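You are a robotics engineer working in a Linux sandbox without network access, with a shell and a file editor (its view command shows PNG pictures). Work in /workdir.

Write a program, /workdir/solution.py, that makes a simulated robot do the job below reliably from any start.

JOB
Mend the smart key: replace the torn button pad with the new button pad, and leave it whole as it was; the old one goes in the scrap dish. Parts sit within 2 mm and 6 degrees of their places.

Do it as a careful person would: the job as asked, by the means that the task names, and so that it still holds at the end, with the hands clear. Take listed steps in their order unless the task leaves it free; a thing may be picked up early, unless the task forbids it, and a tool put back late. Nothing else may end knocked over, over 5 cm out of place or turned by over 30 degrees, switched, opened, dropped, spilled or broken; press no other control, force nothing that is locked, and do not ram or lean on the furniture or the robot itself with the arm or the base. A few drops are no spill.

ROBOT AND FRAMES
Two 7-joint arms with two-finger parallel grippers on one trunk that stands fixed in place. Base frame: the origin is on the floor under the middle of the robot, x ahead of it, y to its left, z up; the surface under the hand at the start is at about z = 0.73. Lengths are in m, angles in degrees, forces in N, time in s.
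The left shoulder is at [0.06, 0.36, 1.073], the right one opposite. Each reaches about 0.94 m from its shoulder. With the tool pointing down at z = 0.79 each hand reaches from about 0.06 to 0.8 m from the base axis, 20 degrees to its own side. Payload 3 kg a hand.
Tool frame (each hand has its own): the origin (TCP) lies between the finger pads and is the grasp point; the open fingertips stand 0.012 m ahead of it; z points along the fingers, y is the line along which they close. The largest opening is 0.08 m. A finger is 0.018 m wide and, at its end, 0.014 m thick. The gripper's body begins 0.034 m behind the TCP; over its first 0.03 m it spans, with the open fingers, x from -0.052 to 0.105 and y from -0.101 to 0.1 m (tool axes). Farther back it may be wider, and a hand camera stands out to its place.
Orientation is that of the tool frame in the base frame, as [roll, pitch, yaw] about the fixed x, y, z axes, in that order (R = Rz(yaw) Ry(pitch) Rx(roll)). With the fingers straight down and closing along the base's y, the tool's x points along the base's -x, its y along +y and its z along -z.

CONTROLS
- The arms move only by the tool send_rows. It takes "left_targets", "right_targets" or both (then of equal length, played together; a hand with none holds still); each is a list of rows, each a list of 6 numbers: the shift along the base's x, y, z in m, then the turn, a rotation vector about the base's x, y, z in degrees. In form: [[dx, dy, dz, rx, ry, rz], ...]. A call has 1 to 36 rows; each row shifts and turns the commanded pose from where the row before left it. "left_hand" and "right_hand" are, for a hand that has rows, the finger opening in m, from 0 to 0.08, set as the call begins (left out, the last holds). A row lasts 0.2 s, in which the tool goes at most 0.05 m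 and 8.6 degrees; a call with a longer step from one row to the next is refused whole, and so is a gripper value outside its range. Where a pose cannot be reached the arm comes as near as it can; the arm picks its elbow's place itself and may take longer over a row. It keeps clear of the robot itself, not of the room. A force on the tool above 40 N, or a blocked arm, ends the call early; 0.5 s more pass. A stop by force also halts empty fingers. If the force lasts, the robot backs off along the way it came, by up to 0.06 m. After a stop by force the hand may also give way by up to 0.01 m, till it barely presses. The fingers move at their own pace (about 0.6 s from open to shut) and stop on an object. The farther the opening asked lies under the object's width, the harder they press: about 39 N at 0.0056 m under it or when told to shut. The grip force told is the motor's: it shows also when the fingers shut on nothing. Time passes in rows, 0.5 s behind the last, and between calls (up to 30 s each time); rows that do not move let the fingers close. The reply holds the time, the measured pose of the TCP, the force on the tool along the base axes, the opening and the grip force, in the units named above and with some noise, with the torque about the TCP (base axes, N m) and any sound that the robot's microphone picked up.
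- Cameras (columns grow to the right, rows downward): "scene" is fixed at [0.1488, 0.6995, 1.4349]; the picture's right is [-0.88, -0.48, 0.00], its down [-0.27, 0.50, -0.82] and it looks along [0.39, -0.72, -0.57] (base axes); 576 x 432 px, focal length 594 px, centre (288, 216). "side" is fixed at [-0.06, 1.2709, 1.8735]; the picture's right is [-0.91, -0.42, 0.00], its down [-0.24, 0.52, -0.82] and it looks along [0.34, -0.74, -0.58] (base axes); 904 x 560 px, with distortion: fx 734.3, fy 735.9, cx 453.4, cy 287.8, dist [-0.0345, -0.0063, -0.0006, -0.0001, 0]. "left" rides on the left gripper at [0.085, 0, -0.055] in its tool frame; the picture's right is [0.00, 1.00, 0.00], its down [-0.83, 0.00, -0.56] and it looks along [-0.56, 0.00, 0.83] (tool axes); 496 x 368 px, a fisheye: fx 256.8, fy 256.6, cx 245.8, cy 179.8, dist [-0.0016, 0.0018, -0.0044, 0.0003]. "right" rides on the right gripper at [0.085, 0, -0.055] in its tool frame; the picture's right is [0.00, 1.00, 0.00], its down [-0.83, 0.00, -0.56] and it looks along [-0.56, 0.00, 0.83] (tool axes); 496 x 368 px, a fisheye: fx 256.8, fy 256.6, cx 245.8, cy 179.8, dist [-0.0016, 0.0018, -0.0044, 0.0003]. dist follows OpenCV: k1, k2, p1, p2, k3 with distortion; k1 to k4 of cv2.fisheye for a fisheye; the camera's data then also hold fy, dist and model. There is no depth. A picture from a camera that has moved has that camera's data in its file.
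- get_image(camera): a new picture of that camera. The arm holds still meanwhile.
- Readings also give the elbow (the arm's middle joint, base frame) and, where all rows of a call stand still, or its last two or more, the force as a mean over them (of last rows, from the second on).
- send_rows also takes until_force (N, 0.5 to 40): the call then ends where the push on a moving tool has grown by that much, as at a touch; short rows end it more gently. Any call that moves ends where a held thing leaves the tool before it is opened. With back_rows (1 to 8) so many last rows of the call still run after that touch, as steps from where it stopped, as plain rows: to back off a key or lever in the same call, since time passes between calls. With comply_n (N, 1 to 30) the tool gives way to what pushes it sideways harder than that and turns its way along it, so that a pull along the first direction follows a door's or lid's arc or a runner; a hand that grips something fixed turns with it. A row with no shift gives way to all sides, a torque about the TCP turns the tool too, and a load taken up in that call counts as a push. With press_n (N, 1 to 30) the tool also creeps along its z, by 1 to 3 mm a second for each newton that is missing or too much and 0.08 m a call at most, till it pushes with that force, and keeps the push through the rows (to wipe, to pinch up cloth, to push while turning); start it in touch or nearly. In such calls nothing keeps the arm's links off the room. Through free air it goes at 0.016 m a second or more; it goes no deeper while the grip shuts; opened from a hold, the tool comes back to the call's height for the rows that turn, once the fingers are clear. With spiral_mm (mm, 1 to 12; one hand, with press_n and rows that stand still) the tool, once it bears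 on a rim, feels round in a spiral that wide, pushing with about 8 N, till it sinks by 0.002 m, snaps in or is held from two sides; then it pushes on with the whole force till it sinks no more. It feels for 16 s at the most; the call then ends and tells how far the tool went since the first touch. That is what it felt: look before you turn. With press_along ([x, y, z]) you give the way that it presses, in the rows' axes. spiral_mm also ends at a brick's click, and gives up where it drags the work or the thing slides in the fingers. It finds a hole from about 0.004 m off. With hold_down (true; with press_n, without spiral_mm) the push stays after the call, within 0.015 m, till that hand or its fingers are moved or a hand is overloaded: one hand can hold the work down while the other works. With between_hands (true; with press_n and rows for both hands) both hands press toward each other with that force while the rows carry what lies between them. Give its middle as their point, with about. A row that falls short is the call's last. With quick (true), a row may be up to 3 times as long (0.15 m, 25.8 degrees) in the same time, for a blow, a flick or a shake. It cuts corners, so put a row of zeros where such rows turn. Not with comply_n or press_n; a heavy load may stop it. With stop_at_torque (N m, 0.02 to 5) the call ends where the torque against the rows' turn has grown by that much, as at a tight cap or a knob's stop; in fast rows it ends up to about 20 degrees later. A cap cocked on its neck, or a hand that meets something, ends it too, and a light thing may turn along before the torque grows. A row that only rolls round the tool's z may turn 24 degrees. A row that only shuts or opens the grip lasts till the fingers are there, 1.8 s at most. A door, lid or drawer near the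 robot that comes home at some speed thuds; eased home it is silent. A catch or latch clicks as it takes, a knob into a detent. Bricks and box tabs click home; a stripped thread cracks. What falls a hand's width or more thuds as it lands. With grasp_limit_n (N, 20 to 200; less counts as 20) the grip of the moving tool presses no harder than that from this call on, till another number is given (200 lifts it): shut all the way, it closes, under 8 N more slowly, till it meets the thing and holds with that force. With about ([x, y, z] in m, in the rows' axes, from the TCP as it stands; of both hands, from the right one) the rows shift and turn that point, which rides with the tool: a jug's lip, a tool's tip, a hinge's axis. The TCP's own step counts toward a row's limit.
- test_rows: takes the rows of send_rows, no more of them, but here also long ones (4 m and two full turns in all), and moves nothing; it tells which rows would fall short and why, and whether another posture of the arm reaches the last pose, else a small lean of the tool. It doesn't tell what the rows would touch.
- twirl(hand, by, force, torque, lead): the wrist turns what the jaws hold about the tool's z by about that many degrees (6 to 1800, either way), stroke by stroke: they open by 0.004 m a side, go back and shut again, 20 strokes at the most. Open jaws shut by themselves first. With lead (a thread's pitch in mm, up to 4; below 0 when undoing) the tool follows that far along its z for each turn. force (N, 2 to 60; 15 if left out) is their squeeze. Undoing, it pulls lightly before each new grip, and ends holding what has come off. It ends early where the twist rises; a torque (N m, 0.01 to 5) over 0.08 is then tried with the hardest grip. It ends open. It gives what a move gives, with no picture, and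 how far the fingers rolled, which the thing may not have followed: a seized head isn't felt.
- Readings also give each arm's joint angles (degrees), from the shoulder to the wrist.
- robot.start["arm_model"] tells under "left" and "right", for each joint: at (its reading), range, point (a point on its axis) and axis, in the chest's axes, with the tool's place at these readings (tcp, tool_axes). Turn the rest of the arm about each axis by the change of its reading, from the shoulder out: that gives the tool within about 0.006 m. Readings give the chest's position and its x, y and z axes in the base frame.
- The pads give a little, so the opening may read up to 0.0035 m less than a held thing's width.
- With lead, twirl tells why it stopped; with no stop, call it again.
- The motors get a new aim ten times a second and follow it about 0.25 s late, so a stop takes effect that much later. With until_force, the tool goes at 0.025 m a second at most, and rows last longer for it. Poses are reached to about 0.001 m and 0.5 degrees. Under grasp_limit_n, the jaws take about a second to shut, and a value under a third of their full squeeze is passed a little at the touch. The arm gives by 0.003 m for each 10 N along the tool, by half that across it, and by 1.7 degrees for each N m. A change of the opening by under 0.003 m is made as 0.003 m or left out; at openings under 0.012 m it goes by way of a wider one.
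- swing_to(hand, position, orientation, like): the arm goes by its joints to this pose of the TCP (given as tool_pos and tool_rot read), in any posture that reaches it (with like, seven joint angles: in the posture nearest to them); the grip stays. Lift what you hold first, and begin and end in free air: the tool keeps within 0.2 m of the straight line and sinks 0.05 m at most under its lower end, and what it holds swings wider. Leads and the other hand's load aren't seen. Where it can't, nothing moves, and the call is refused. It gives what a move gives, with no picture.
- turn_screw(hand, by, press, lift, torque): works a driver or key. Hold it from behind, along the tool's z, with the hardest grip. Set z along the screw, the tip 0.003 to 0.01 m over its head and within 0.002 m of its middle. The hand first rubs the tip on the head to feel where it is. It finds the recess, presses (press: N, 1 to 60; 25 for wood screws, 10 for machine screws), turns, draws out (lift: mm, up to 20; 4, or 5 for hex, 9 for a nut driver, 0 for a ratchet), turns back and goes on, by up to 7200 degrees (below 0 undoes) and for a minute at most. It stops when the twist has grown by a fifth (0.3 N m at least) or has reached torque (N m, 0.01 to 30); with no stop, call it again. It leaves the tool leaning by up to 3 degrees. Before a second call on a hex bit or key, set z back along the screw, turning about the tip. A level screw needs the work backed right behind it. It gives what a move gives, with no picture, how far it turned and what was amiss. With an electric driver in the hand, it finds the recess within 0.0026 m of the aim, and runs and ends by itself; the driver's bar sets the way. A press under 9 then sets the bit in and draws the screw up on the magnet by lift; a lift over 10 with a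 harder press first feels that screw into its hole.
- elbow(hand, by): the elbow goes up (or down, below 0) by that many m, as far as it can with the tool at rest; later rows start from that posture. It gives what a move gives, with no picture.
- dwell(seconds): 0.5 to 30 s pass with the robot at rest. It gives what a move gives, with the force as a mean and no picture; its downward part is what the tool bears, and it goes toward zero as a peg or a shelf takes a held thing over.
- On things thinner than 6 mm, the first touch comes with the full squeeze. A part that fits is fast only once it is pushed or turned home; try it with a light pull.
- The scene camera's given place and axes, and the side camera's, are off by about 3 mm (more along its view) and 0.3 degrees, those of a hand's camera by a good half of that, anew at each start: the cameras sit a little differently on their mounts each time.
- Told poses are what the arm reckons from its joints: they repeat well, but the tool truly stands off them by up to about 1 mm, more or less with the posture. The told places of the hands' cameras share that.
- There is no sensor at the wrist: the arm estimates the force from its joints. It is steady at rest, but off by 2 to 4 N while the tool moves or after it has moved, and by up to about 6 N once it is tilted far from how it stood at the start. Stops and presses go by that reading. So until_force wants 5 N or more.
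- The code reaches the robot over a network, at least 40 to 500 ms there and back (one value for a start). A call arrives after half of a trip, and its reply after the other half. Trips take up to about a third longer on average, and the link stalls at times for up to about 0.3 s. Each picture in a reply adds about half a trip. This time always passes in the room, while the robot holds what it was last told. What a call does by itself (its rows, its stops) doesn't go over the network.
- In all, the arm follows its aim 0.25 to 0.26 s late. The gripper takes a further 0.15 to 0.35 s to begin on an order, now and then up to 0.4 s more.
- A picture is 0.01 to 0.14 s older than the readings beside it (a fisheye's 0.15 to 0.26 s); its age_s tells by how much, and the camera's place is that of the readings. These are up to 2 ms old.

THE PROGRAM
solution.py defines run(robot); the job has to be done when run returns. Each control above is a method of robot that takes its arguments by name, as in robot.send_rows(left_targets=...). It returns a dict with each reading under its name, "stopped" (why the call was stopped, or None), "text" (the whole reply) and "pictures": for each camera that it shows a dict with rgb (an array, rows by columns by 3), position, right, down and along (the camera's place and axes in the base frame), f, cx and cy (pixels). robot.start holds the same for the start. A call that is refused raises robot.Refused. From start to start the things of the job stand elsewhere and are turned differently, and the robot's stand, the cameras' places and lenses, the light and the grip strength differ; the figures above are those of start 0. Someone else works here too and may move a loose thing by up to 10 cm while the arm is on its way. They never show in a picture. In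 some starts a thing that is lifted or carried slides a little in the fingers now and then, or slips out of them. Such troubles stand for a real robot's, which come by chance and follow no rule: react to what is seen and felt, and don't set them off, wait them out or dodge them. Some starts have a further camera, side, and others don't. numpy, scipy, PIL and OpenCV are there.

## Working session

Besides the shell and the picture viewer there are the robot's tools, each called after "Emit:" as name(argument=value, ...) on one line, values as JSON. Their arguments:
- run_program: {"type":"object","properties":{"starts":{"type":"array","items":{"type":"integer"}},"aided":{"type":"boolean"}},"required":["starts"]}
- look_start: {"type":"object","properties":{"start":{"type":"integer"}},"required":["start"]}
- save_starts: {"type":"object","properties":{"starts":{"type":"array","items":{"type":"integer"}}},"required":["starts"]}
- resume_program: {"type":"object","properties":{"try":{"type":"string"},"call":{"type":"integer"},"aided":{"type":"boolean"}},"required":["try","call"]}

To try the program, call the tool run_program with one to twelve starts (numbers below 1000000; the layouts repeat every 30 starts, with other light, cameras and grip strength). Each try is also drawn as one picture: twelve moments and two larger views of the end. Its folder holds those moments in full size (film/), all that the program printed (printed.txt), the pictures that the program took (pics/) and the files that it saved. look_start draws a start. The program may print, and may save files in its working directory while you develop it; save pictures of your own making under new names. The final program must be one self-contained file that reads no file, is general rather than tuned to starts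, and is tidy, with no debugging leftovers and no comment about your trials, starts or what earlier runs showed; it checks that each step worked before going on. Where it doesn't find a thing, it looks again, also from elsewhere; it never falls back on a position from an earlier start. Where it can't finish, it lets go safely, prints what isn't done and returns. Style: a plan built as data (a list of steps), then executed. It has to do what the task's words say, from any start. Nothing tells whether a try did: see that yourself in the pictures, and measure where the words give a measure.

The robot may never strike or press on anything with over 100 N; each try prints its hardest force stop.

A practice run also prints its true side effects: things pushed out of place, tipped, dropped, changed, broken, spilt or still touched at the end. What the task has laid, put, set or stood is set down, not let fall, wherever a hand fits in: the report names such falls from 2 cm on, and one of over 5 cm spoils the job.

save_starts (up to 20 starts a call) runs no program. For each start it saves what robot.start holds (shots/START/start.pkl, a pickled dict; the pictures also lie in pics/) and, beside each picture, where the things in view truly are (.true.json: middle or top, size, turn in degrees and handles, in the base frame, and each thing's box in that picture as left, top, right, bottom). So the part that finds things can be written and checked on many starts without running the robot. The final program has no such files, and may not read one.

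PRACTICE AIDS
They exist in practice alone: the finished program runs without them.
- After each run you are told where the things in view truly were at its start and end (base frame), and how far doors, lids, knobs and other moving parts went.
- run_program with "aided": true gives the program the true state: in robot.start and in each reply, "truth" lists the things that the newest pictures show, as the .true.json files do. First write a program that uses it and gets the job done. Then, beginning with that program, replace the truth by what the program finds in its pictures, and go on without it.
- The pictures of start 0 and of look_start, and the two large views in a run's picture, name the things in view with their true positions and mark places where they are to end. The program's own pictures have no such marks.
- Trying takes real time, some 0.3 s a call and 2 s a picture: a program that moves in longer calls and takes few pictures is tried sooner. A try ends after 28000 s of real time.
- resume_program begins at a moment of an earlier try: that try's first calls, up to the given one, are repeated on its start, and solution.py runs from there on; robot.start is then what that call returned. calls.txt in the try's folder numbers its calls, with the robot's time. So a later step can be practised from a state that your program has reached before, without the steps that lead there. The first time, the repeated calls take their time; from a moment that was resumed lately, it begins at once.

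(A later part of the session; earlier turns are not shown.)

```bash
cd /workdir && cat build.sh && cat drop.sh && cat dg.sh lg.sh && wc -l src/*.py && cat src/b_motion.py
```

```text
#!/bin/bash
# build.sh dev|final
cd /workdir
if [ "$1" = final ]; then cat src/a_vision.py src/b_motion.py | grep -v '#DEV$' > solution.py; else cat src/a_vision.py src/b_motion.py src/c_dev.py > solution.py; fi
python3 -m py_compile solution.py && wc -l solution.py
#!/bin/bash
cd /workdir; ./build.sh dev && sed "s/DROPS_HERE/$1/" src/x_drop.py >> solution.py
#!/bin/bash
# digest: dg.sh RUN [pattern]
for d in $(ls -d /workdir/runs/$1_start* | sort -t t -k4 -n); do echo "--- $(basename $d)"; grep -E "${2:-^(!!|search|leaning)}" $d/log.txt | cut -c1-${3:-170}; done
#!/bin/bash
# lg.sh RUNDIR [from-pattern] : log without the motion lines
sed -n "/${2:-== find the key}/,\$p" /workdir/runs/$1/log.txt | grep -vE "^      #|^spot|^   #[0-9]+ pic (right|left) t[0-9]+$" | cut -c1-${3:-160}
  338 src/a_vision.py
  795 src/b_motion.py
   47 src/c_dev.py
    5 src/x_apart.py
   39 src/x_drop.py
   12 src/x_prof.py
   28 src/x_pull.py
    2 src/x_short.py
   14 src/x_side.py
 1280 total


# ----------------------------------------------------------------------------------------- moving

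TIP = 12.5  # from the tool's origin to the fingertips
REACH = 780  # how far from its shoulder an upright hand works
STIFFNESS = 2.5  # N for each mm that a blocked hand is sent on
STILL = np.zeros(3)


class Trouble(Exception):
    """Something did not go as it should."""


class Arm:
    def __init__(self, robot, side, readings):
        self.robot, self.side, self.readings = robot, side, readings
        self.sign = 1 if side == "left" else -1
        self.shoulder = np.array([60.0, 360 * self.sign])
        self.mount = None

    @property
    def pose(self):
        position, angles = (self.readings[f"{self.side}_tool_{what}"] for what in ("pos", "rot"))
        pose = shift(*1000 * np.asarray(position))
        pose[:3, :3] = Rotation.from_euler("xyz", angles, degrees=True).as_matrix()
        return pose

    @property
    def gap(self):
        return 1000 * self.readings[f"{self.side}_finger_gap"]

    @property
    def force(self):
        return np.asarray(self.readings[f"{self.side}_ft_force"])

    def call(self, control, **arguments):
        try:
            reply = control(**arguments)
        except self.robot.Refused as refusal:
            raise Trouble(f"a call was refused: {refusal}") from refusal
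        self.readings.update(reply, sounds=f"{self.readings['sounds']} {reply.get('heard') or ''}".strip())
        return reply

    def send(self, rows, opening=None, **options):
        """Play rows of shifts, with or without turns; tells whether a touch asked for ended them."""
        rows = [np.r_[np.divide(row[:3], 1000), row[3:], STILL][:6].tolist() for row in rows]
        options[f"{self.side}_targets"] = rows
        if opening is not None:
            options[f"{self.side}_hand"] = min(opening, 80) / 1000
        reply = self.call(self.robot.send_rows, **options)
        if reply["stopped"] and not ("until_force" in options and "force" in reply["stopped"]):
            raise Trouble(reply["stopped"])
        return bool(reply["stopped"])

    def rows_to(self, goal, pace):
        way = goal[:3, 3] - self.pose[:3, 3]
        spin = as_six(goal @ inv(self.pose))[3:]
        count = min(35, 1 + int(max(norm(way) / pace, norm(spin) / 7)))
        return [np.r_[way, spin] / count] * count

    def move(self, goal, pace=35, opening=None):
        self.send(self.rows_to(goal, pace) + [STILL], opening)

    def settle(self, goal, within=0.3, pace=12):
        """Move to a pose and correct what is left over."""
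        idle = self.force
        self.move(goal, pace)
        for _ in range(4):
            miss = goal[:3, 3] - self.pose[:3, 3]
            if norm(miss * (1, 1, 0.5)) < within and norm(as_six(goal @ inv(self.pose))[3:]) < 0.45:
                return
            if norm(self.force - idle) > 10:
                self.relax(idle)
                break
            self.move(shift(*-0.25 * miss) @ goal)
        if norm(goal[:3, 3] - self.pose[:3, 3]) > 2:
            raise Trouble(f"the {self.side} hand does not get where it should")

    def rise(self, height, pace=12):
        if height > self.pose[2, 3] + 1:
            self.move(shift(z=height - self.pose[2, 3]) @ self.pose, pace)

    def travel(self, goal, over=0, pace=35, opening=None):
        """Go up to the height `over`, across, and down to the goal."""
        self.rise(max(over, goal[2, 3]), pace)
        above = shift(z=max(self.pose[2, 3] - goal[2, 3], 0)) @ goal
        start, end = (wrap(heading(pose @ DOWN) + 90 * self.sign) for pose in (self.pose, goal))
        if abs(end - start) > 160:
            self.move(shift(*self.pose[:3, 3]) @ turn(z=-90 * self.sign) @ DOWN)
        self.move(above, pace, opening)
        if above[2, 3] > goal[2, 3] + 2:
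            self.move(goal, pace)

    def feel(self, goal, force=6, pace=1.0):
        """Creep toward a pose; tells whether the hand met something on the way."""
        return self.send(self.rows_to(goal, pace), until_force=force)

    def push(self, way):
        self.send([np.divide(way, 2)] * 2 + [STILL] * 2)

    def relax(self, idle):
        """Give way until the force on the hand is about what it was when idle."""
        for _ in range(6):
            if norm(self.force - idle) > 4:
                self.push(0.7 * (self.force - idle) / STIFFNESS)

    def grip(self, opening, squeeze=200):
        self.send([STILL] * (5 if opening else 8), opening, grasp_limit_n=squeeze)

    def reachable(self, pose):
        """The pose, drawn toward the shoulder if it lies too far out."""
        out = pose[:2, 3] - self.shoulder
        return shift(*-unit(out) * max(norm(out) - REACH, 0)) @ pose

    def picture(self):
        return self.call(self.robot.get_image, camera=self.side)["pictures"][self.side]

    def look(self):
        return View(self.picture(), self.pose, self.gap, self.mount)

    def calibrate(self):
        """Find the camera's true place on the hand, moving on while the fingers are hard to see."""
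        for _ in range(4):
            found = true_mount(self.picture(), self.gap)
            log("mount", self.side, found.pose[:3, 3] - MOUNT[:3, 3], found.support)  #DEV
            if found.support > 0.8:
                self.mount = found.pose
                return
            self.move(shift(-25, 0, 10) @ self.pose, opening=70)
        raise Trouble(f"the {self.side} camera does not show the fingers")


# ---------------------------------------------------------------------------------------- the job

@dataclass(frozen=True, eq=False)
class Part:
    shape: Shape
    in_hand: Shape
    seat: float  # its top over the shell's rim when it is home
    entry: float  # how far over home it stands when it has missed its seat
    play: float  # how far over home it may stand when it has found it
    bite: tuple  # how far below its top the fingertips go: at least, and where there is room
    slack: float  # how much wider than the part the fingers open
    squeeze: float = 200


PARTS = {
    "key": Part(KEY, COVER, 8.8, 4.5, 1.0, (6, 13), 10),
    "cover": Part(COVER, COVER, 8.8, 7.0, 2.5, (6, 13), 10),
    "stack": Part(STACK, STACK, 0.5, 3.5, 1.2, (1.5, 6.5), 5),
    "carrier": Part(CARRIER, CARRIER, 0.5, 2.0, 1.0, (0.9, 2), 5),
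    "board": Part(BOARD, BOARD, -1.6, 3.3, 1.6, (0.7, 3), 5),
    "torn pad": Part(OLD_PAD, SQUEEZED_OLD_PAD, -3.3, 2.6, 1.2, (2, 3.5), 7, 20),
    "new pad": Part(NEW_PAD, SQUEEZED_NEW_PAD, -3.3, 2.6, 1.2, (2, 3.5), 7, 20),
}
TABLE = 730
KEY_TOP = 41  # over the table
MAT_HUE = 0.31  # log(blue / red) of the mat, over that of the table
LOOKOUTS = ((400, -40), (490, 40), (400, 150), (400, -200), (560, -100), (300, 0))
NUDGES = ((0, 0), (0, 0), (0.9, 0), (-0.9, 0), (0, 0.9), (0, -0.9), (1.8, 0), (-1.8, 0),
          (1, 1), (-1, -1), (1, -1), (-1, 1))
LYING = (5, 5, 3, 2, 2, 5)  # how far a part may lie from where it was thought to
STANDING = (5, 5, 1, 0.5, 0.5, 5)  # the same for what stands on the table
SEEN, SURE = 0.6, 0.78  # the support from which a fit counts, and from which it ends a search
LANE = 115  # from the shell's middle along the key to where a part is clear of the holder
LEAN = 15  # how far the hand may lean with its fingers on the table
MEETING = shift(430, 0, 930)  # where the hands pass a part
TRIES = 8


def squared(pose):
    """The pose laid flat and turned by right angles to point away from the robot."""
    return level(pose) @ turn(z=wrap(heading(pose), 90) - heading(pose))


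class Job:
    def __init__(self, robot):
        readings = dict(robot.start, sounds="")
        self.work, self.aide = (Arm(robot, side, readings) for side in ("right", "left"))
        self.overview = []
        self.places = {}  # where each thing was last seen or put
        self.view = None  # the last close look
        self.table = TABLE
        self.shell = None  # the middle of its rim
        self.seats = {name: part.seat for name, part in PARTS.items()}
        self.spot = None  # where the part that is being handled can be laid down
        self.held = None  # the Part in the working hand
        self.hold = None  # its pose in the tool frame
        self.width = None  # the finger gap on it

    @property
    def clear(self):
        """The height at which the empty hand passes over the key."""
        return self.table + KEY_TOP + TIP + 12

    @property
    def latched(self):
        """Whether the cover's catches hold, going by the last of their sounds."""
        sounds = self.work.readings["sounds"]
        return sounds.rfind("snap") >= sounds.rfind("pop")

    def home(self, name):
        return self.shell @ shift(z=self.seats[name])

    # looking

    def stand_by(self, arm):
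        arm.travel(shift(400, 520 * arm.sign, 1020) @ turn(z=-45 * arm.sign) @ DOWN, opening=80)

    def look_out(self, x, y):
        self.work.travel(shift(x, y, 1020) @ DOWN, opening=80)
        return self.work.look()

    def look_over(self, pose, ahead=50, height=35):
        goal = level(pose) @ shift(ahead, 0, height) @ DOWN
        goal[2, 3] = max(goal[2, 3], self.clear - 8)
        self.work.travel(self.work.reachable(goal), self.clear, opening=60)
        self.work.send([STILL])
        self.view = self.work.look()
        return self.view

    def measure(self, shape, guess):
        """Look at a thing from close by."""
        if shape is DISH:
            return detect(self.look_over(squared(guess), 0, 70), DISH, guess, (12, 12), STANDING, 15)
        view, stances = self.look_over(guess), (shape, *shape.others)
        found = detect(view, shape, guess, (12, 12), LYING, 15)
        log("close", shape.name, found)  #DEV
        if found.support < SURE and shape.name in PARTS:
            found = best_of(detect(view, each, guess, (12, 12), LYING, 15) for each in stances)
            log("stance", found)  #DEV
        if 0.3 < found.support < SURE and shape.name in PARTS:
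            leaning = best_of(detect_leaning(view, each, found.pose) for each in stances[:2])
            log("leaning", leaning)  #DEV
            found = leaning if leaning.support > found.support + 0.05 else found
        return found

    def search(self, shape, last):
        """Likely poses of a thing that is not where it was, from one viewpoint after another."""
        around = [squared(level(pose, self.table)) for pose in (last, self.places["key"])]
        near = ((self.look_over(centre @ turn(z=z), 0, 160), centre, 150)
                for z in (0, -90 * self.work.sign) for centre in around)
        far = ((self.look_out(x, y), around[1], 300) for x, y in LOOKOUTS)
        for view, centre, half in chain(near, far):
            fits = []
            for each in (shape, *shape.others):
                planes = [centre @ shift(z=each.size[2] + z) for z in (1, 13, 25)]
                rough = best_of((found for plane in planes
                                 for found in candidates(view, each, plane, (half, half), count=4)
                                 if self.may_be(view, found)), 6)
                fits += [refine(view, found, (5, 5, 6, 3, 3, 5)) for found in rough]
                if best_of(fits).support < SURE and shape.name in PARTS and each.stance != "on edge":
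                    fits += [detect_leaning(view, each, found.pose) for found in rough[:2]]
            found = best_of(each for each in fits if self.may_be(view, each))
            log("search", shape.name, found)  #DEV
            if found.support > SEEN - 0.1:
                swing = heading(found.pose) - heading(last)
                yield found.pose @ turn(z=wrap(swing, shape.period) - swing)

    def may_be(self, view, found):
        """Rules out what floats or is sunk, and the open shell, which has the cover's outline."""
        if found.shape is COVER:
            face, _ = view.flatten(found.pose, (30, 12), 2)
            if np.median(face[..., 1]) > 0.4 * np.percentile(view.rgb[..., 1], 98):
                return False
        return 0 < found.pose[2, 3] - self.table < KEY_TOP + 25

    def sight(self, shape):
        """Find a thing where it was or elsewhere, and fit it from right over it."""
        last = self.places[shape.name]
        for guess in chain([last], self.search(shape, last)):
            for _ in range(3):
                found = self.measure(shape, guess)
                if found.support < SEEN or not self.may_be(self.view, found):
                    break
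                if norm(found.pose[:3, 3] - guess[:3, 3]) < 10:
                    self.places[shape.name] = found.pose
                    return found
                guess = found.pose
        raise Trouble(f"the {shape.name} is nowhere to be seen")

    def locate(self, shape):
        return self.sight(shape).pose

    def find_room(self, name):
        """Choose a bare place on the mat for a part and the fingers beside it."""
        step, half, mat = 2, 150, level(self.shell, self.table + 2)
        cells = (np.add(PARTS[name].shape.size[:2], (26, 62)) // (2 * step) * 2 + 1).astype(int)
        for x, y in LOOKOUTS:
            flat, shown = self.look_out(x, y).flatten(mat, (step * half, step * half), step)
            red, blue = (shade - np.median(shade[half - 40:half + 40, half - 40:half + 40])
                         for shade in chroma(cv2.GaussianBlur(flat, (0, 0), 1.5)))
            bare = cv2.medianBlur(np.uint8(shown & (blue > 0) & (np.abs(blue - red - MAT_HUE) < 0.12)), 5)
            rows, columns = np.nonzero(cv2.erode(bare, np.ones(cells[::-1], np.uint8), borderValue=0))
            points = step * np.c_[columns - half, rows - half, 0 * rows]
            out = norm(apply(mat, points)[:, :2] - self.work.shoulder, axis=1)
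            if np.any(out < REACH):
                self.spot = mat @ shift(*points[np.argmin(out + 0.3 * np.abs(points[:, 0]))])
                log("spot", self.spot)  #DEV
                return
        raise Trouble(f"there is no room on the mat for the {name}")
< truncated lines 327-486 >
...lf.held, self.work
        hand = goal @ inv(self.hold)
        distance = norm((hand - arm.pose)[:2, 3])
        hanging = max(TIP, *(tool[2, 3] - apply(tool @ self.hold, part.shape.corners)[:, 2].min()
                             for tool in (arm.pose, hand)))
        over = self.shell[2, 3] + part.entry + 4 + hanging if distance > 8 else 0
        arm.rise(over, pace=5)
        for pose in self.route(arm.pose @ self.hold, goal) if distance > 40 else ():
            self.check_grip()
            corner = arm.reachable(pose @ inv(self.hold))
            if norm((corner - arm.pose)[:2, 3]) > 10:
                arm.travel(shift(z=max(over, arm.pose[2, 3]) - corner[2, 3]) @ corner, pace=15)
        arm.travel(hand, over, pace=15)
        self.check_grip()

    def release(self):
        self.places[self.held.shape.name], self.held = self.work.pose @ self.hold, None
        self.work.grip(self.work.gap + 5)
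        self.work.rise(self.clear)

    def resting(self, spot):
        """The pose in which the held part meets a surface, with the hand leaning little."""
        upright = DOWN @ self.hold
        lean = as_six(inv(level(upright)) @ upright)[3:]
        pose = spot @ turn(*unit(lean) * max(norm(lean) - LEAN, 0))
        return shift(z=spot[2, 3] - apply(pose, self.held.shape.corners)[:, 2].min()) @ pose

    def set_down(self, spot):
        """Lower the held part until it rests on the surface at a spot, and let go."""
        shape, goal = self.held.shape, self.resting(spot)
        self.carry(shift(z=22) @ goal)
        if not self.work.feel(shift(z=5) @ goal @ inv(self.hold), force=8, pace=3):
            self.work.feel(shift(z=-8) @ goal @ inv(self.hold))
        log("set down", shape.name, self.work.pose @ self.hold, goal)  #DEV
        self.release()
        self.places[shape.name] = level(self.places[shape.name], spot[2, 3] + shape.size[2])

    def insert(self, name):
        """Lower the held part into its seat, trying round about where it catches."""
        part, arm, home = PARTS[name], self.work, self.home(name)
        self.carry(shift(z=part.entry + 6) @ home)
        self.check_hold()
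        nudges = list(NUDGES)
        while nudges and self.is_held_square():
            goal = home @ shift(*nudges.pop(0)) @ inv(self.hold)
            arm.settle(shift(z=part.entry + 1.2) @ goal, pace=3)
            arm.feel(shift(z=-2) @ goal)
            self.check_grip()
            log("insert", name, as_six(inv(home) @ arm.pose @ self.hold))  #DEV
            if (arm.pose @ self.hold)[2, 3] - home[2, 3] < part.play:
                return
            arm.move(shift(z=2) @ arm.pose)
            if self.check_hold():
                nudges.insert(0, (0, 0))
        raise Trouble(f"the {name} does not go into its seat")

    def pinch_pose(self, back=0):
        """The helping hand on the loop, leaning away from the working hand, or so far drawn back."""
        pinch = self.home("key") @ shift(58.5, 0, -6) @ turn(y=35) @ turn(z=180) @ DOWN
        return shift(z=0.4 * back) @ pinch @ shift(z=-back)

    def pinch_loop(self):
        aide = self.aide
        aide.travel(self.pinch_pose(120), opening=36)
        aide.move(self.pinch_pose(45))
        aide.settle(self.pinch_pose() @ shift(z=-12), within=0.6)
        aide.feel(self.pinch_pose(), force=8, pace=2)
        aide.settle(self.pinch_pose(), within=0.4)
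        aide.grip(0)
        if not 22 < aide.gap < 28:
            raise Trouble("the fingers have not caught the loop")

    def free_loop(self):
        self.aide.grip(36)
        self.aide.move(self.pinch_pose(45), pace=15)
        self.aide.move(self.pinch_pose(120))
        self.stand_by(self.aide)

    def pull_braced(self):
        """Pull the cover up while the helping hand holds the shell down and against its end peg."""
        work, aide, key = self.work, self.aide, self.home("key")
        work_idle, aide_idle, free = work.force, aide.force, False
        try:
            aide.push(key[:3, :3] @ (-9, 0, -3))
            self.close_on(PARTS["cover"], key, COVER.size[1])
            work.send([(0, 0, 3)] * 4 + [STILL] * 2)
            log("pull", work.pose[2, 3] - key[2, 3], work.force - work_idle, aide.force - aide_idle, self.latched)  #DEV
            free = not self.latched and work_idle[2] - work.force[2] < 5
        finally:
            aide.relax(aide_idle)
            if self.held and not free:
                work.relax(work_idle)
                self.release()
            aide.settle(self.pinch_pose(), within=0.8, pace=2)
        if not free:
            raise Trouble("the cover does not come off")

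    def recover(self):
        """Get back to an empty hand that is clear of the work."""
        if self.is_gripping():
            try:
                self.set_down(self.spot)
            except Trouble:
                if self.is_gripping():
                    self.work.feel(level(self.work.pose @ DOWN, self.table + TIP) @ DOWN, pace=3)
                    self.release()
        if self.held:
            shape, self.held = self.held.shape, None
            self.places[shape.name] = level(self.work.pose @ self.hold, self.table + shape.size[2])
        if "key" in self.places:
            self.work.grip(self.work.gap + 5)
            self.work.rise(self.clear)

    # the steps of the plan

    def find_key(self):
        """Look down on the table till two pictures agree on a key, then make sure from close by."""
        self.work.calibrate()
        self.stand_by(self.aide)
        self.overview = [self.look_out(*LOOKOUTS[0])]
        for x, y in LOOKOUTS[1:]:
            view = self.look_out(x, y)
            found = best_of(detect(view, KEY, rough.pose, (8, 8), (3, 3, 0.5, 0.3, 0.3, 3), 4)
                            for other in self.overview
                            for rough in candidates(other, KEY, shift(500, 0, TABLE + KEY_TOP), (220, 250), count=6))
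            self.overview.append(view)
            log("key", found)  #DEV
            if found.support > SURE:
                self.table = found.pose[2, 3] - KEY_TOP
                self.places["key"] = level(found.pose) @ turn(z=180 * (found.pose[1, 0] * self.work.sign > 0))
                found = self.measure(KEY, self.places["key"])
                if found.support > SURE:
                    self.places["key"] = level(found.pose)
                    return
        raise Trouble("the key is nowhere to be seen")

    def find_loop(self):
        """See which end of the key has the loop; the hand on that side will hold it."""
        key, lead = self.places["key"], 0
        from_side = (self.look_over(key @ turn(z=90 * self.work.sign), ahead, 50) for ahead in (40, 10, 55))
        for view in chain(self.overview, from_side):
            seen = fit(view, KEY.edges, key, (1, 1, 0.5, 0.2, 0.2, 1)).pose
            front, back = (fit(view, LOOP, seen @ turn(z=z), np.full(6, 0.3)).support for z in (0, 180))
            lead += front - back
            log("loop", front, back)  #DEV
            if abs(lead) > 0.5:
                break
        else:
            raise Trouble("the key's loop cannot be made out")
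        self.places["key"] = key @ turn(z=180 * (lead < 0))
        if self.places["key"][1, 0] * self.aide.sign < 0:
            self.aide.calibrate()
            self.stand_by(self.work)
            self.work, self.aide = self.aide, self.work

    def find_things(self):
        plane = level(self.places["key"], self.table + 20)
        for view in chain(self.overview, (self.look_out(x, y) for x, y in LOOKOUTS)):
            for shape in (NEW_PAD, DISH):
                if shape.name not in self.places:
                    found = detect(view, shape, plane, (200, 280), (5, 5, 2, 0.5, 0.5, 5))
                    log("wide", shape.name, found)  #DEV
                    if found.support > SEEN:
                        self.places[shape.name] = level(found.pose)
            if {NEW_PAD.name, DISH.name} <= set(self.places):
                return
        raise Trouble("the new pad or the scrap dish is nowhere to be seen")

    def measure_key(self):
        key = level(self.locate(KEY))
        self.table, self.shell = key[2, 3] - KEY_TOP, key @ shift(z=-self.seats["key"])
        self.places.update({name: self.home(name) for name in ("carrier", "board", "torn pad")})

    def pull_cover(self):
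        """Grip the cover toward the loop, but within the gaps in the shell's sides, and pull."""
        if not self.latched:
            return
        self.find_room("cover")
        if not self.is_seated("key"):
            self.seat("key")
        self.shell = level(self.places["key"], self.shell[2, 3])
        self.places["cover"] = self.home("cover")
        grasp = self.home("cover") @ shift(8.5, 0, 4.5) @ turn(y=-27) @ DOWN
        self.work.travel(shift(z=35) @ grasp, self.clear, opening=COVER.size[1] + PARTS["cover"].slack)
        self.work.settle(grasp, within=0.4)
        try:
            self.pinch_loop()
            self.pull_braced()
        finally:
            self.free_loop()
        self.check_grip()

    def gauge(self, name, *followers):
        """Note how high a part stands in its seat, as the measure for those that will follow it."""
        above = (self.locate(PARTS[name].shape) - self.home(name))[2, 3]
        log("gauge", name, above)  #DEV
        if abs(above) < 2.5:
            self.seats.update({each: PARTS[each].seat + above for each in followers})

    def lay_aside(self, name):
        if not self.held:
            self.pick(name)
        self.set_down(self.spot)
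        lying = self.locate(PARTS[name].shape)
        if tilt(lying) > 5 or norm((lying - self.spot)[:2, 3]) > 20:
            raise Trouble(f"the {name} does not lie flat in its place")

    def lay_stack_aside(self):
        """Take out the carrier and the board: together while they are, else one after the other."""
        if self.under_carrier() == "board":
            self.lay_aside("stack")
        if not self.is_stacked() and self.locate(BOARD)[2, 3] > self.table + 15:
            self.lay_aside("board")

    def is_stacked(self):
        """Whether the board lies square under the carrier; if in doubt, the carrier is moved off."""
        for _ in range(3):
            under = self.under_carrier()
            if under:
                return under == "board"
            self.lay_aside("carrier")
        raise Trouble("what lies under the carrier cannot be made out")

    def is_scrapped(self, name):
        found = self.sight(PARTS[name].shape)
        corners = apply(inv(self.places[DISH.name]) @ found.pose, found.shape.corners)
        log("in dish", inv(self.places[DISH.name]) @ found.pose)  #DEV
        return corners[:, 2].mean() < -6 and np.all(np.abs(corners[:, :2]) < np.divide(DISH.size[:2], 2))

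    def scrap(self, name):
        dish = self.locate(DISH)
        if self.is_scrapped(name):
            return
        self.fetch(name)
        floor = squared(dish) @ shift(z=4 - DISH.size[2])
        self.carry(shift(z=30) @ self.resting(floor))
        found = detect(self.work.look(), DISH, dish, (6, 6), (2, 2, 0.5, 0.3, 0.3, 2), 4)
        log("dish", found)  #DEV
        if found.support < SEEN - 0.1:
            raise Trouble("the scrap dish has been moved")
        self.check_hold()
        self.set_down(floor)
        if not self.is_scrapped(name):
            raise Trouble(f"the {name} does not lie in the dish")

    def check_empty(self):
        if not any(self.follow_shell(self.look_over(self.shell, ahead), EMPTY_SHELL) for ahead in (50, 40, 55)):
            raise Trouble("the empty shell cannot be made out")

    def seat(self, name):
        self.fetch(name)
        self.insert(name)
        self.release()
        if not self.is_seated(name):
            raise Trouble(f"the {name} is not in its seat")

    def seat_stack(self):
        """Seat the board and the carrier: together while they are, else one after the other."""
        stacked = self.is_stacked()
        if not stacked and not self.is_seated("board"):
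            self.seat("board")
        self.seat("stack" if stacked else "carrier")
        if self.under_carrier() != "board":
            raise Trouble("the board is not under the carrier")

    def press_cover(self):
        """Press the cover with shut fingers until it has snapped home."""
        arm, on_top = self.work, self.home("cover") @ shift(z=TIP) @ DOWN
        if not self.latched:
            arm.travel(shift(z=6) @ on_top, self.clear, opening=0)
            idle = arm.force
            arm.feel(shift(z=-3) @ on_top)
            while not self.latched and arm.force[2] - idle[2] < 30 and arm.pose[2, 3] > on_top[2, 3] - 4:
                arm.push((0, 0, -1.5))
                log("press", arm.pose[2, 3] - on_top[2, 3], arm.force - idle, self.latched)  #DEV
            arm.relax(idle)
        if not self.latched:
            self.seat("cover")
            raise Trouble("the cover has not snapped home")
        top = self.locate(KEY)
        if top[2, 3] > self.home("cover")[2, 3] + 1.5 or tilt(top) > 2:
            raise Trouble("the cover does not lie flat on the shell")

    def withdraw(self):
        if "key" in self.places:
            self.work.rise(self.clear + 150, pace=35)


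PLAN = [
    ("find the key", Job.find_key),
    ("find the key's loop", Job.find_loop),
    ("find the new pad and the scrap dish", Job.find_things),
    ("measure the key from close by", Job.measure_key),
    ("pull the cover off", Job.pull_cover),
    ("lay the cover on the mat", Job.lay_aside, "cover"),
    ("see how the cell's carrier sits", Job.gauge, "carrier", "carrier", "stack"),
    ("lay the board and the carrier with its cell on the mat", Job.lay_stack_aside),
    ("see how the torn pad sits", Job.gauge, "torn pad", "new pad"),
    ("put the torn pad in the scrap dish", Job.scrap, "torn pad"),
    ("see that the shell is empty", Job.check_empty),
    ("seat the new pad", Job.seat, "new pad"),
    ("seat the board and the carrier", Job.seat_stack),
    ("seat the cover", Job.seat, "cover"),
    ("press the cover home", Job.press_cover),
    ("take the hand away", Job.withdraw),
]


def carry_out(job, title, step, *arguments):
    """Try a step until it has worked, tidying up after each failure; tells whether it has."""
    log("==", title)  #DEV
    for _ in range(TRIES):
        try:
            step(job, *arguments)
            return True
        except Trouble as trouble:
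            print(f"{title}: {trouble}")
            log("!!", trouble)  #DEV
        with suppress(Trouble):
            job.recover()
    return False


def run(robot):
    robot = spy(robot)  #DEV
    job = Job(robot)
    for index, step in enumerate(PLAN):
        if not carry_out(job, *step):
            with suppress(Trouble):
                job.withdraw()
            print("Not done:", "; ".join(title for title, *_ in PLAN[index:]))
            post_mortem(job)  #DEV
            return
    print("The key is mended.")
```

```bash
cd /workdir && sed -n 322,492p src/b_motion.py; cat src/c_dev.py src/x_drop.py
```

```text
        return norm(off[:2]) < 1.8 and abs(off[2]) < part.play + 0.3 and norm(off[3:]) < 3.5

    def under_carrier(self):
        """What shows through the carrier's window: the chip of the "board", the "mat", or neither.

        Where green shows around the carrier, the board is not square under it, so it is neither.
        """
        carrier = self.locate(CARRIER)
        window, plate = (np.median(self.view.flatten(carrier @ shift(x), half, 0.5)[0], axis=(0, 1))
                         for x, half in ((19, (6, 6)), (33, (2, 10))))
        red, blue = np.subtract(chroma(window), chroma(plate))
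        around, _ = self.view.flatten(carrier, (50, 28), 1)
        log("under", window[1] / plate[1], blue - red, tinted(around, BOARD.tint).sum())  #DEV
        if 0.22 < window[1] / plate[1] < 0.8 and blue - red < 0.6 and tinted(around, BOARD.tint).sum() < 40:
            return "board" if blue - red < 0.2 and carrier[2, 3] > self.table + 3.3 else "mat"
        return None

    def check_hold(self):
        """See how the part lies in the fingers now; tells whether it has slid."""
        shape, view = self.held.in_hand, self.work.look()
        expected = view.tool @ self.hold
        firm = detect(view, shape, expected, (8, 2), (2, 0.5, 0.2, 0.3, 0.4, 1), 0)
        loose = best_of(detect(view, shape, expected @ shift(z=z) @ turn(y=y), (12, 2), (4, 1, 3, 1, 6, 1.5), 0)
                        for y, z in product((0, -12, 12), (0, -3, -6)) if -z < self.held.bite[1])
        slid = as_six(inv(expected) @ loose.pose)
        log("hold", shape.name, "firm", as_six(inv(expected) @ firm.pose), firm.support, "loose", slid, loose.support)  #DEV
        sank = abs(slid[2]) > 1.2 or abs(slid[4]) > 1.8
        found = loose if sank and loose.support > firm.support else firm
        if found.support < SEEN - 0.1:
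            raise Trouble(f"the {self.held.shape.name} cannot be made out in the fingers")
        self.hold = inv(view.tool) @ found.pose
        return norm(found.pose[:3, 3] - expected[:3, 3]) > 1

    # handling

    def is_held_square(self):
        off = as_six(DOWN @ self.hold)
        return abs(off[0]) < 6 and norm(off[3:]) < 6

    def is_gripping(self):
        return self.held is not None and abs(self.work.gap - self.width) < 3

    def check_grip(self):
        if not self.is_gripping():
            raise Trouble(f"the {self.held.shape.name} has left the fingers")

    def close_on(self, part, pose, width):
        arm = self.work
        arm.grip(0, part.squeeze)
        if not -4.5 < arm.gap - width < 2.5:
            raise Trouble(f"the fingers have not caught the {part.shape.name}")
        self.held, self.width, self.hold = part, arm.gap, inv(arm.pose) @ pose
        self.hold[1, 3] = 0

    def grasps(self, part, pose):
        """Ways to take a part, best first: a frame on its top, and its width in that frame."""
        length, width, _ = part.shape.size
        to_shell = apply(inv(pose), self.shell[:3, 3])[:2]
        for x in (to_shell[0] if 2 < norm(to_shell) < 15 else 0, 0.3 * length, -0.3 * length):
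            yield pose @ shift(x), width
        if length < 78:
            yield pose @ turn(z=90 * np.sign(wrap(45 - heading(pose)))), length

    def pick(self, name):
        self.find_room(name)
        found = self.sight(PARTS[name].shape)
        part, pose, arm = replace(PARTS[name], shape=found.shape), found.pose, self.work
        stray = tilt(pose) > 5 or part.shape.stance == "on edge"
        for grasp, width in self.grasps(part, pose):
            roll = stray * np.degrees(np.arcsin(grasp[2, 1]))
            lean = np.clip(roll, -LEAN, LEAN)
            on_top = level(grasp) @ turn(x=lean) @ shift(z=TIP) @ DOWN
            above, drop = on_top @ shift(z=-3), np.radians(abs(roll - lean)) * width / 2
            least, most = np.add(part.bite, (drop, drop + 2 * stray))
            if grasp[2, 3] > self.shell[2, 3] + 2.2:
                most = np.clip(grasp[2, 3] - self.shell[2, 3], least + 0.6, most)
            arm.travel(shift(z=self.clear - above[2, 3]) @ above, self.clear, opening=width + part.slack + 3 * stray)
            if not arm.feel(above, force=8, pace=5) and arm.pose[2, 3] < above[2, 3] + 1.5:
                arm.settle(above, within=0.5)
                arm.feel(on_top @ shift(z=most))
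            log("bite", name, (inv(on_top) @ arm.pose)[:3, 3], least)  #DEV
            if (inv(on_top) @ arm.pose)[2, 3] > least:
                self.close_on(part, pose, width)
                return
        raise Trouble(f"the fingers do not get down beside the {name}")

    def fetch(self, name):
        """Take a part square and face up in the fingers, righting it on the mat first if need be."""
        for _ in range(5):
            self.pick(name)
            if self.held.shape.stance == "on edge":
                self.set_down(self.spot @ turn(x=LEAN))
            elif not self.is_held_square():
                self.set_down(self.spot)
            elif self.held.shape.stance == "face down":
                self.turn_over()
            else:
                return
        raise Trouble(f"the {name} cannot be taken square")

    def turn_over(self):
        """Pass the held pad to the other hand, which takes it by its ends and lays it on the mat."""
        work, aide, part = self.work, self.aide, self.held
        length, _, thickness = part.shape.size
        work.travel(MEETING @ DOWN, pace=20)
        work.move(MEETING @ turn(x=90 * aide.sign) @ DOWN)
        self.check_grip()
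        face = work.pose @ self.hold @ turn(x=180) @ shift(z=thickness)
        taking = face @ turn(z=-90 * aide.sign) @ shift(z=TIP - 6) @ DOWN
        laying = shift(*self.spot[:3, 3]) @ shift(z=TIP) @ DOWN
        try:
            aide.move(taking @ shift(z=-60), opening=length + 14)
            aide.settle(taking, within=0.6)
            aide.grip(0, part.squeeze)
            log("handover", aide.gap, as_six(inv(taking) @ aide.pose), aide.force, work.force)  #DEV
            if abs(aide.gap - length) > 5:
                raise Trouble(f"the {aide.side} hand has not caught the {part.shape.name}")
            self.held, self.places[part.shape.name] = None, self.spot @ shift(z=thickness)
            work.grip(work.gap + 10)
            work.move(work.pose @ shift(z=-60))
            self.stand_by(work)
            aide.move(shift(z=120) @ laying, pace=20)
            aide.move(shift(z=15) @ laying, pace=15)
            aide.feel(shift(z=-3) @ laying)
        finally:
            aide.grip(length + 8)
            aide.move(aide.pose @ shift(z=-60))
            self.stand_by(aide)

    def route(self, start, goal):
        """Poses that lead a part lengthwise out to the mat, across, and lengthwise in to its goal.

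        That keeps it in the open, and it does not roll over an edge if it slips.
        """
        (x0, y0, _), (x1, y1, _) = (apply(inv(self.shell), pose[:3, 3]) for pose in (start, goal))
        corners = (max(x0, LANE), y0), (max(x1, LANE), y1), (x1, y1)
        return [self.shell @ shift(*corner) @ inv(level(start)) @ start for corner in corners]

    def carry(self, goal):
        """Take the held part to a pose, just high enough to pass over the shell."""
        part, arm = self.held, self.work
        hand = goal @ inv(self.hold)
        distance = norm((hand - arm.pose)[:2, 3])
        hanging = max(TIP, *(tool[2, 3] - apply(tool @ self.hold, part.shape.corners)[:, 2].min()
                             for tool in (arm.pose, hand)))
        over = self.shell[2, 3] + part.entry + 4 + hanging if distance > 8 else 0
        arm.rise(over, pace=5)
        for pose in self.route(arm.pose @ self.hold, goal) if distance > 40 else ():
            self.check_grip()
            corner = arm.reachable(pose @ inv(self.hold))
            if norm((corner - arm.pose)[:2, 3]) > 10:
                arm.travel(shift(z=max(over, arm.pose[2, 3]) - corner[2, 3]) @ corner, pace=15)
        arm.travel(hand, over, pace=15)
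        self.check_grip()

    def release(self):
        self.places[self.held.shape.name], self.held = self.work.pose @ self.hold, None
        self.work.grip(self.work.gap + 5)
        self.work.rise(self.clear)

    def resting(self, spot):
        """The pose in which the held part meets a surface, with the hand leaning little."""
        upright = DOWN @ self.hold
        lean = as_six(inv(level(upright)) @ upright)[3:]
        pose = spot @ turn(*unit(lean) * max(norm(lean) - LEAN, 0))
        return shift(z=spot[2, 3] - apply(pose, self.held.shape.corners)[:, 2].min()) @ pose

    def set_down(self, spot):
        """Lower the held part until it rests on the surface at a spot, and let go."""
        shape, goal = self.held.shape, self.resting(spot)
        self.carry(shift(z=22) @ goal)


import pickle, time
np.set_printoptions(precision=2, suppress=True, linewidth=200)
LOG = open("log.txt", "w")
def fmt(a):
    if isinstance(a, Fit): return fmt(a.pose) + "@%.2f" % a.support + (" " + a.shape.stance if a.shape and a.shape.stance != "face up" else "")
    if isinstance(a, np.ndarray) and a.shape == (4, 4):
        return str(np.r_[a[:3, 3], heading(a), as_six(inv(level(a)) @ a)[3:5]].round(1).tolist())
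    if isinstance(a, np.ndarray): return str(a.round(2).tolist())
    if isinstance(a, (float, np.floating)): return "%.2f" % a
    if isinstance(a, list): return "[" + " ".join(map(fmt, a)) + "]"
    return str(a)
def log(*a):
    LOG.write(" ".join(map(fmt, a)) + "\n"); LOG.flush()
class spy:
    def __init__(s, robot):
        s.robot, s.n, s.seen = robot, 0, {}
        s.start = robot.start
        s.Refused = robot.Refused
        s.last = {k: v for k, v in robot.start.items() if k not in ("pictures", "arm_model")}
    def __getattr__(s, name):
        def call(**k):
            r = getattr(s.robot, name)(**k); s.n += 1
            s.last.update({a: b for a, b in r.items() if a != "pictures"})
            if name == "get_image":
                c = k["camera"]; p = dict(r["pictures"][c])
                pickle.dump({"pic": p, "read": s.last, "side": c}, open("p%03d.pkl" % s.n, "wb"))
                out = []
                for t in r.get("truth", []):
                    n = t["name"].replace("smart key ", "").replace("button ", "")
                    if any(w in n for w in ("cover", "shell", "pad", "board", "carrier", "cell", "dish")) and "centre" in t:
                        v = [round(1000 * x) for x in t["centre"]] + [round(t.get("yaw", 0)), t.get("tilt", 0)]
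                        if n not in s.seen or np.abs(np.subtract(v, s.seen[n])).max() > 1: out.append("%s%s" % (n, v)); s.seen[n] = v
                log("   #%d pic %s t%.0f" % (s.n, c, s.last["time"]), *out)
            elif name == "send_rows":
                h = "left" if "left_targets" in k else "right"; L = s.last
                st = (r["stopped"] or "")
                st = "TOUCH" if "force on the tool changed" in st else st
                log("      #%d %s n%d" % (s.n, h[0], len(k[h + "_targets"])), 1000 * np.array(L[h + "_tool_pos"]), "F", L[h + "_ft_force"], "g %.1f/%.0f" % (1000 * L[h + "_finger_gap"], L[h + "_grip_force"]), st, r.get("heard", ""))
            else:
                log("      #%d" % s.n, name, r["text"][:300].replace("\n", " | "))
            return r
        return call
def post_mortem(job):
    job.work.look()
    job.work.robot.get_image(camera="scene")


import random
DROPS = DROPS_HERE
_carry = Job.carry
def carry(self, goal):
    arm = self.work
    far = norm((goal - arm.pose @ self.hold)[:2, 3]) > 40
    name = "stack" if self.held.shape is STACK else self.held.shape.name
    tag = name + (" in" if norm((goal - self.shell)[:2, 3]) < 5 else " out")
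    if far and random.random() < DROPS.pop(tag, 0):
        move = arm.move
        pts = [p[:2, 3] for p in [arm.pose @ self.hold] + self.route(arm.pose @ self.hold, goal)]
        legs = [norm(b - a) for a, b in zip(pts, pts[1:])]
        # most drops where the edges are
        if name.endswith("pad"):
            left = [sum(legs) - random.uniform(55, 75) if tag == "new pad in" else random.uniform(55, 75)]
        else:
            left = [random.uniform(25, 90) if tag.endswith("out") else sum(legs) - random.uniform(25, 90)]
        def dropping(goal, pace=35, opening=None):
            rows = arm.rows_to(goal, pace)
            step = norm(rows[0][:2])
            if step * len(rows) < left[0]:
                left[0] -= step * len(rows)
                return move(goal, pace, opening)
            del arm.move
            way = np.sum(rows, axis=0) * left[0] / (step * len(rows))
            k = 1 + int(left[0] / 15)
            arm.send([way / k] * k)
            at = apply(inv(self.shell), (arm.pose @ self.hold)[:3, 3]).round()
            print("INJECT", tag, at); log("!! INJECT", tag, at)
            arm.send([STILL] * 3, arm.gap + 8)
            arm.send([STILL] * 5, 0)
            raise Trouble("injected")
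        arm.move = dropping
        try: return _carry(self, goal)
        finally: arm.__dict__.pop("move", None)
    return _carry(self, goal)
Job.carry = carry
```

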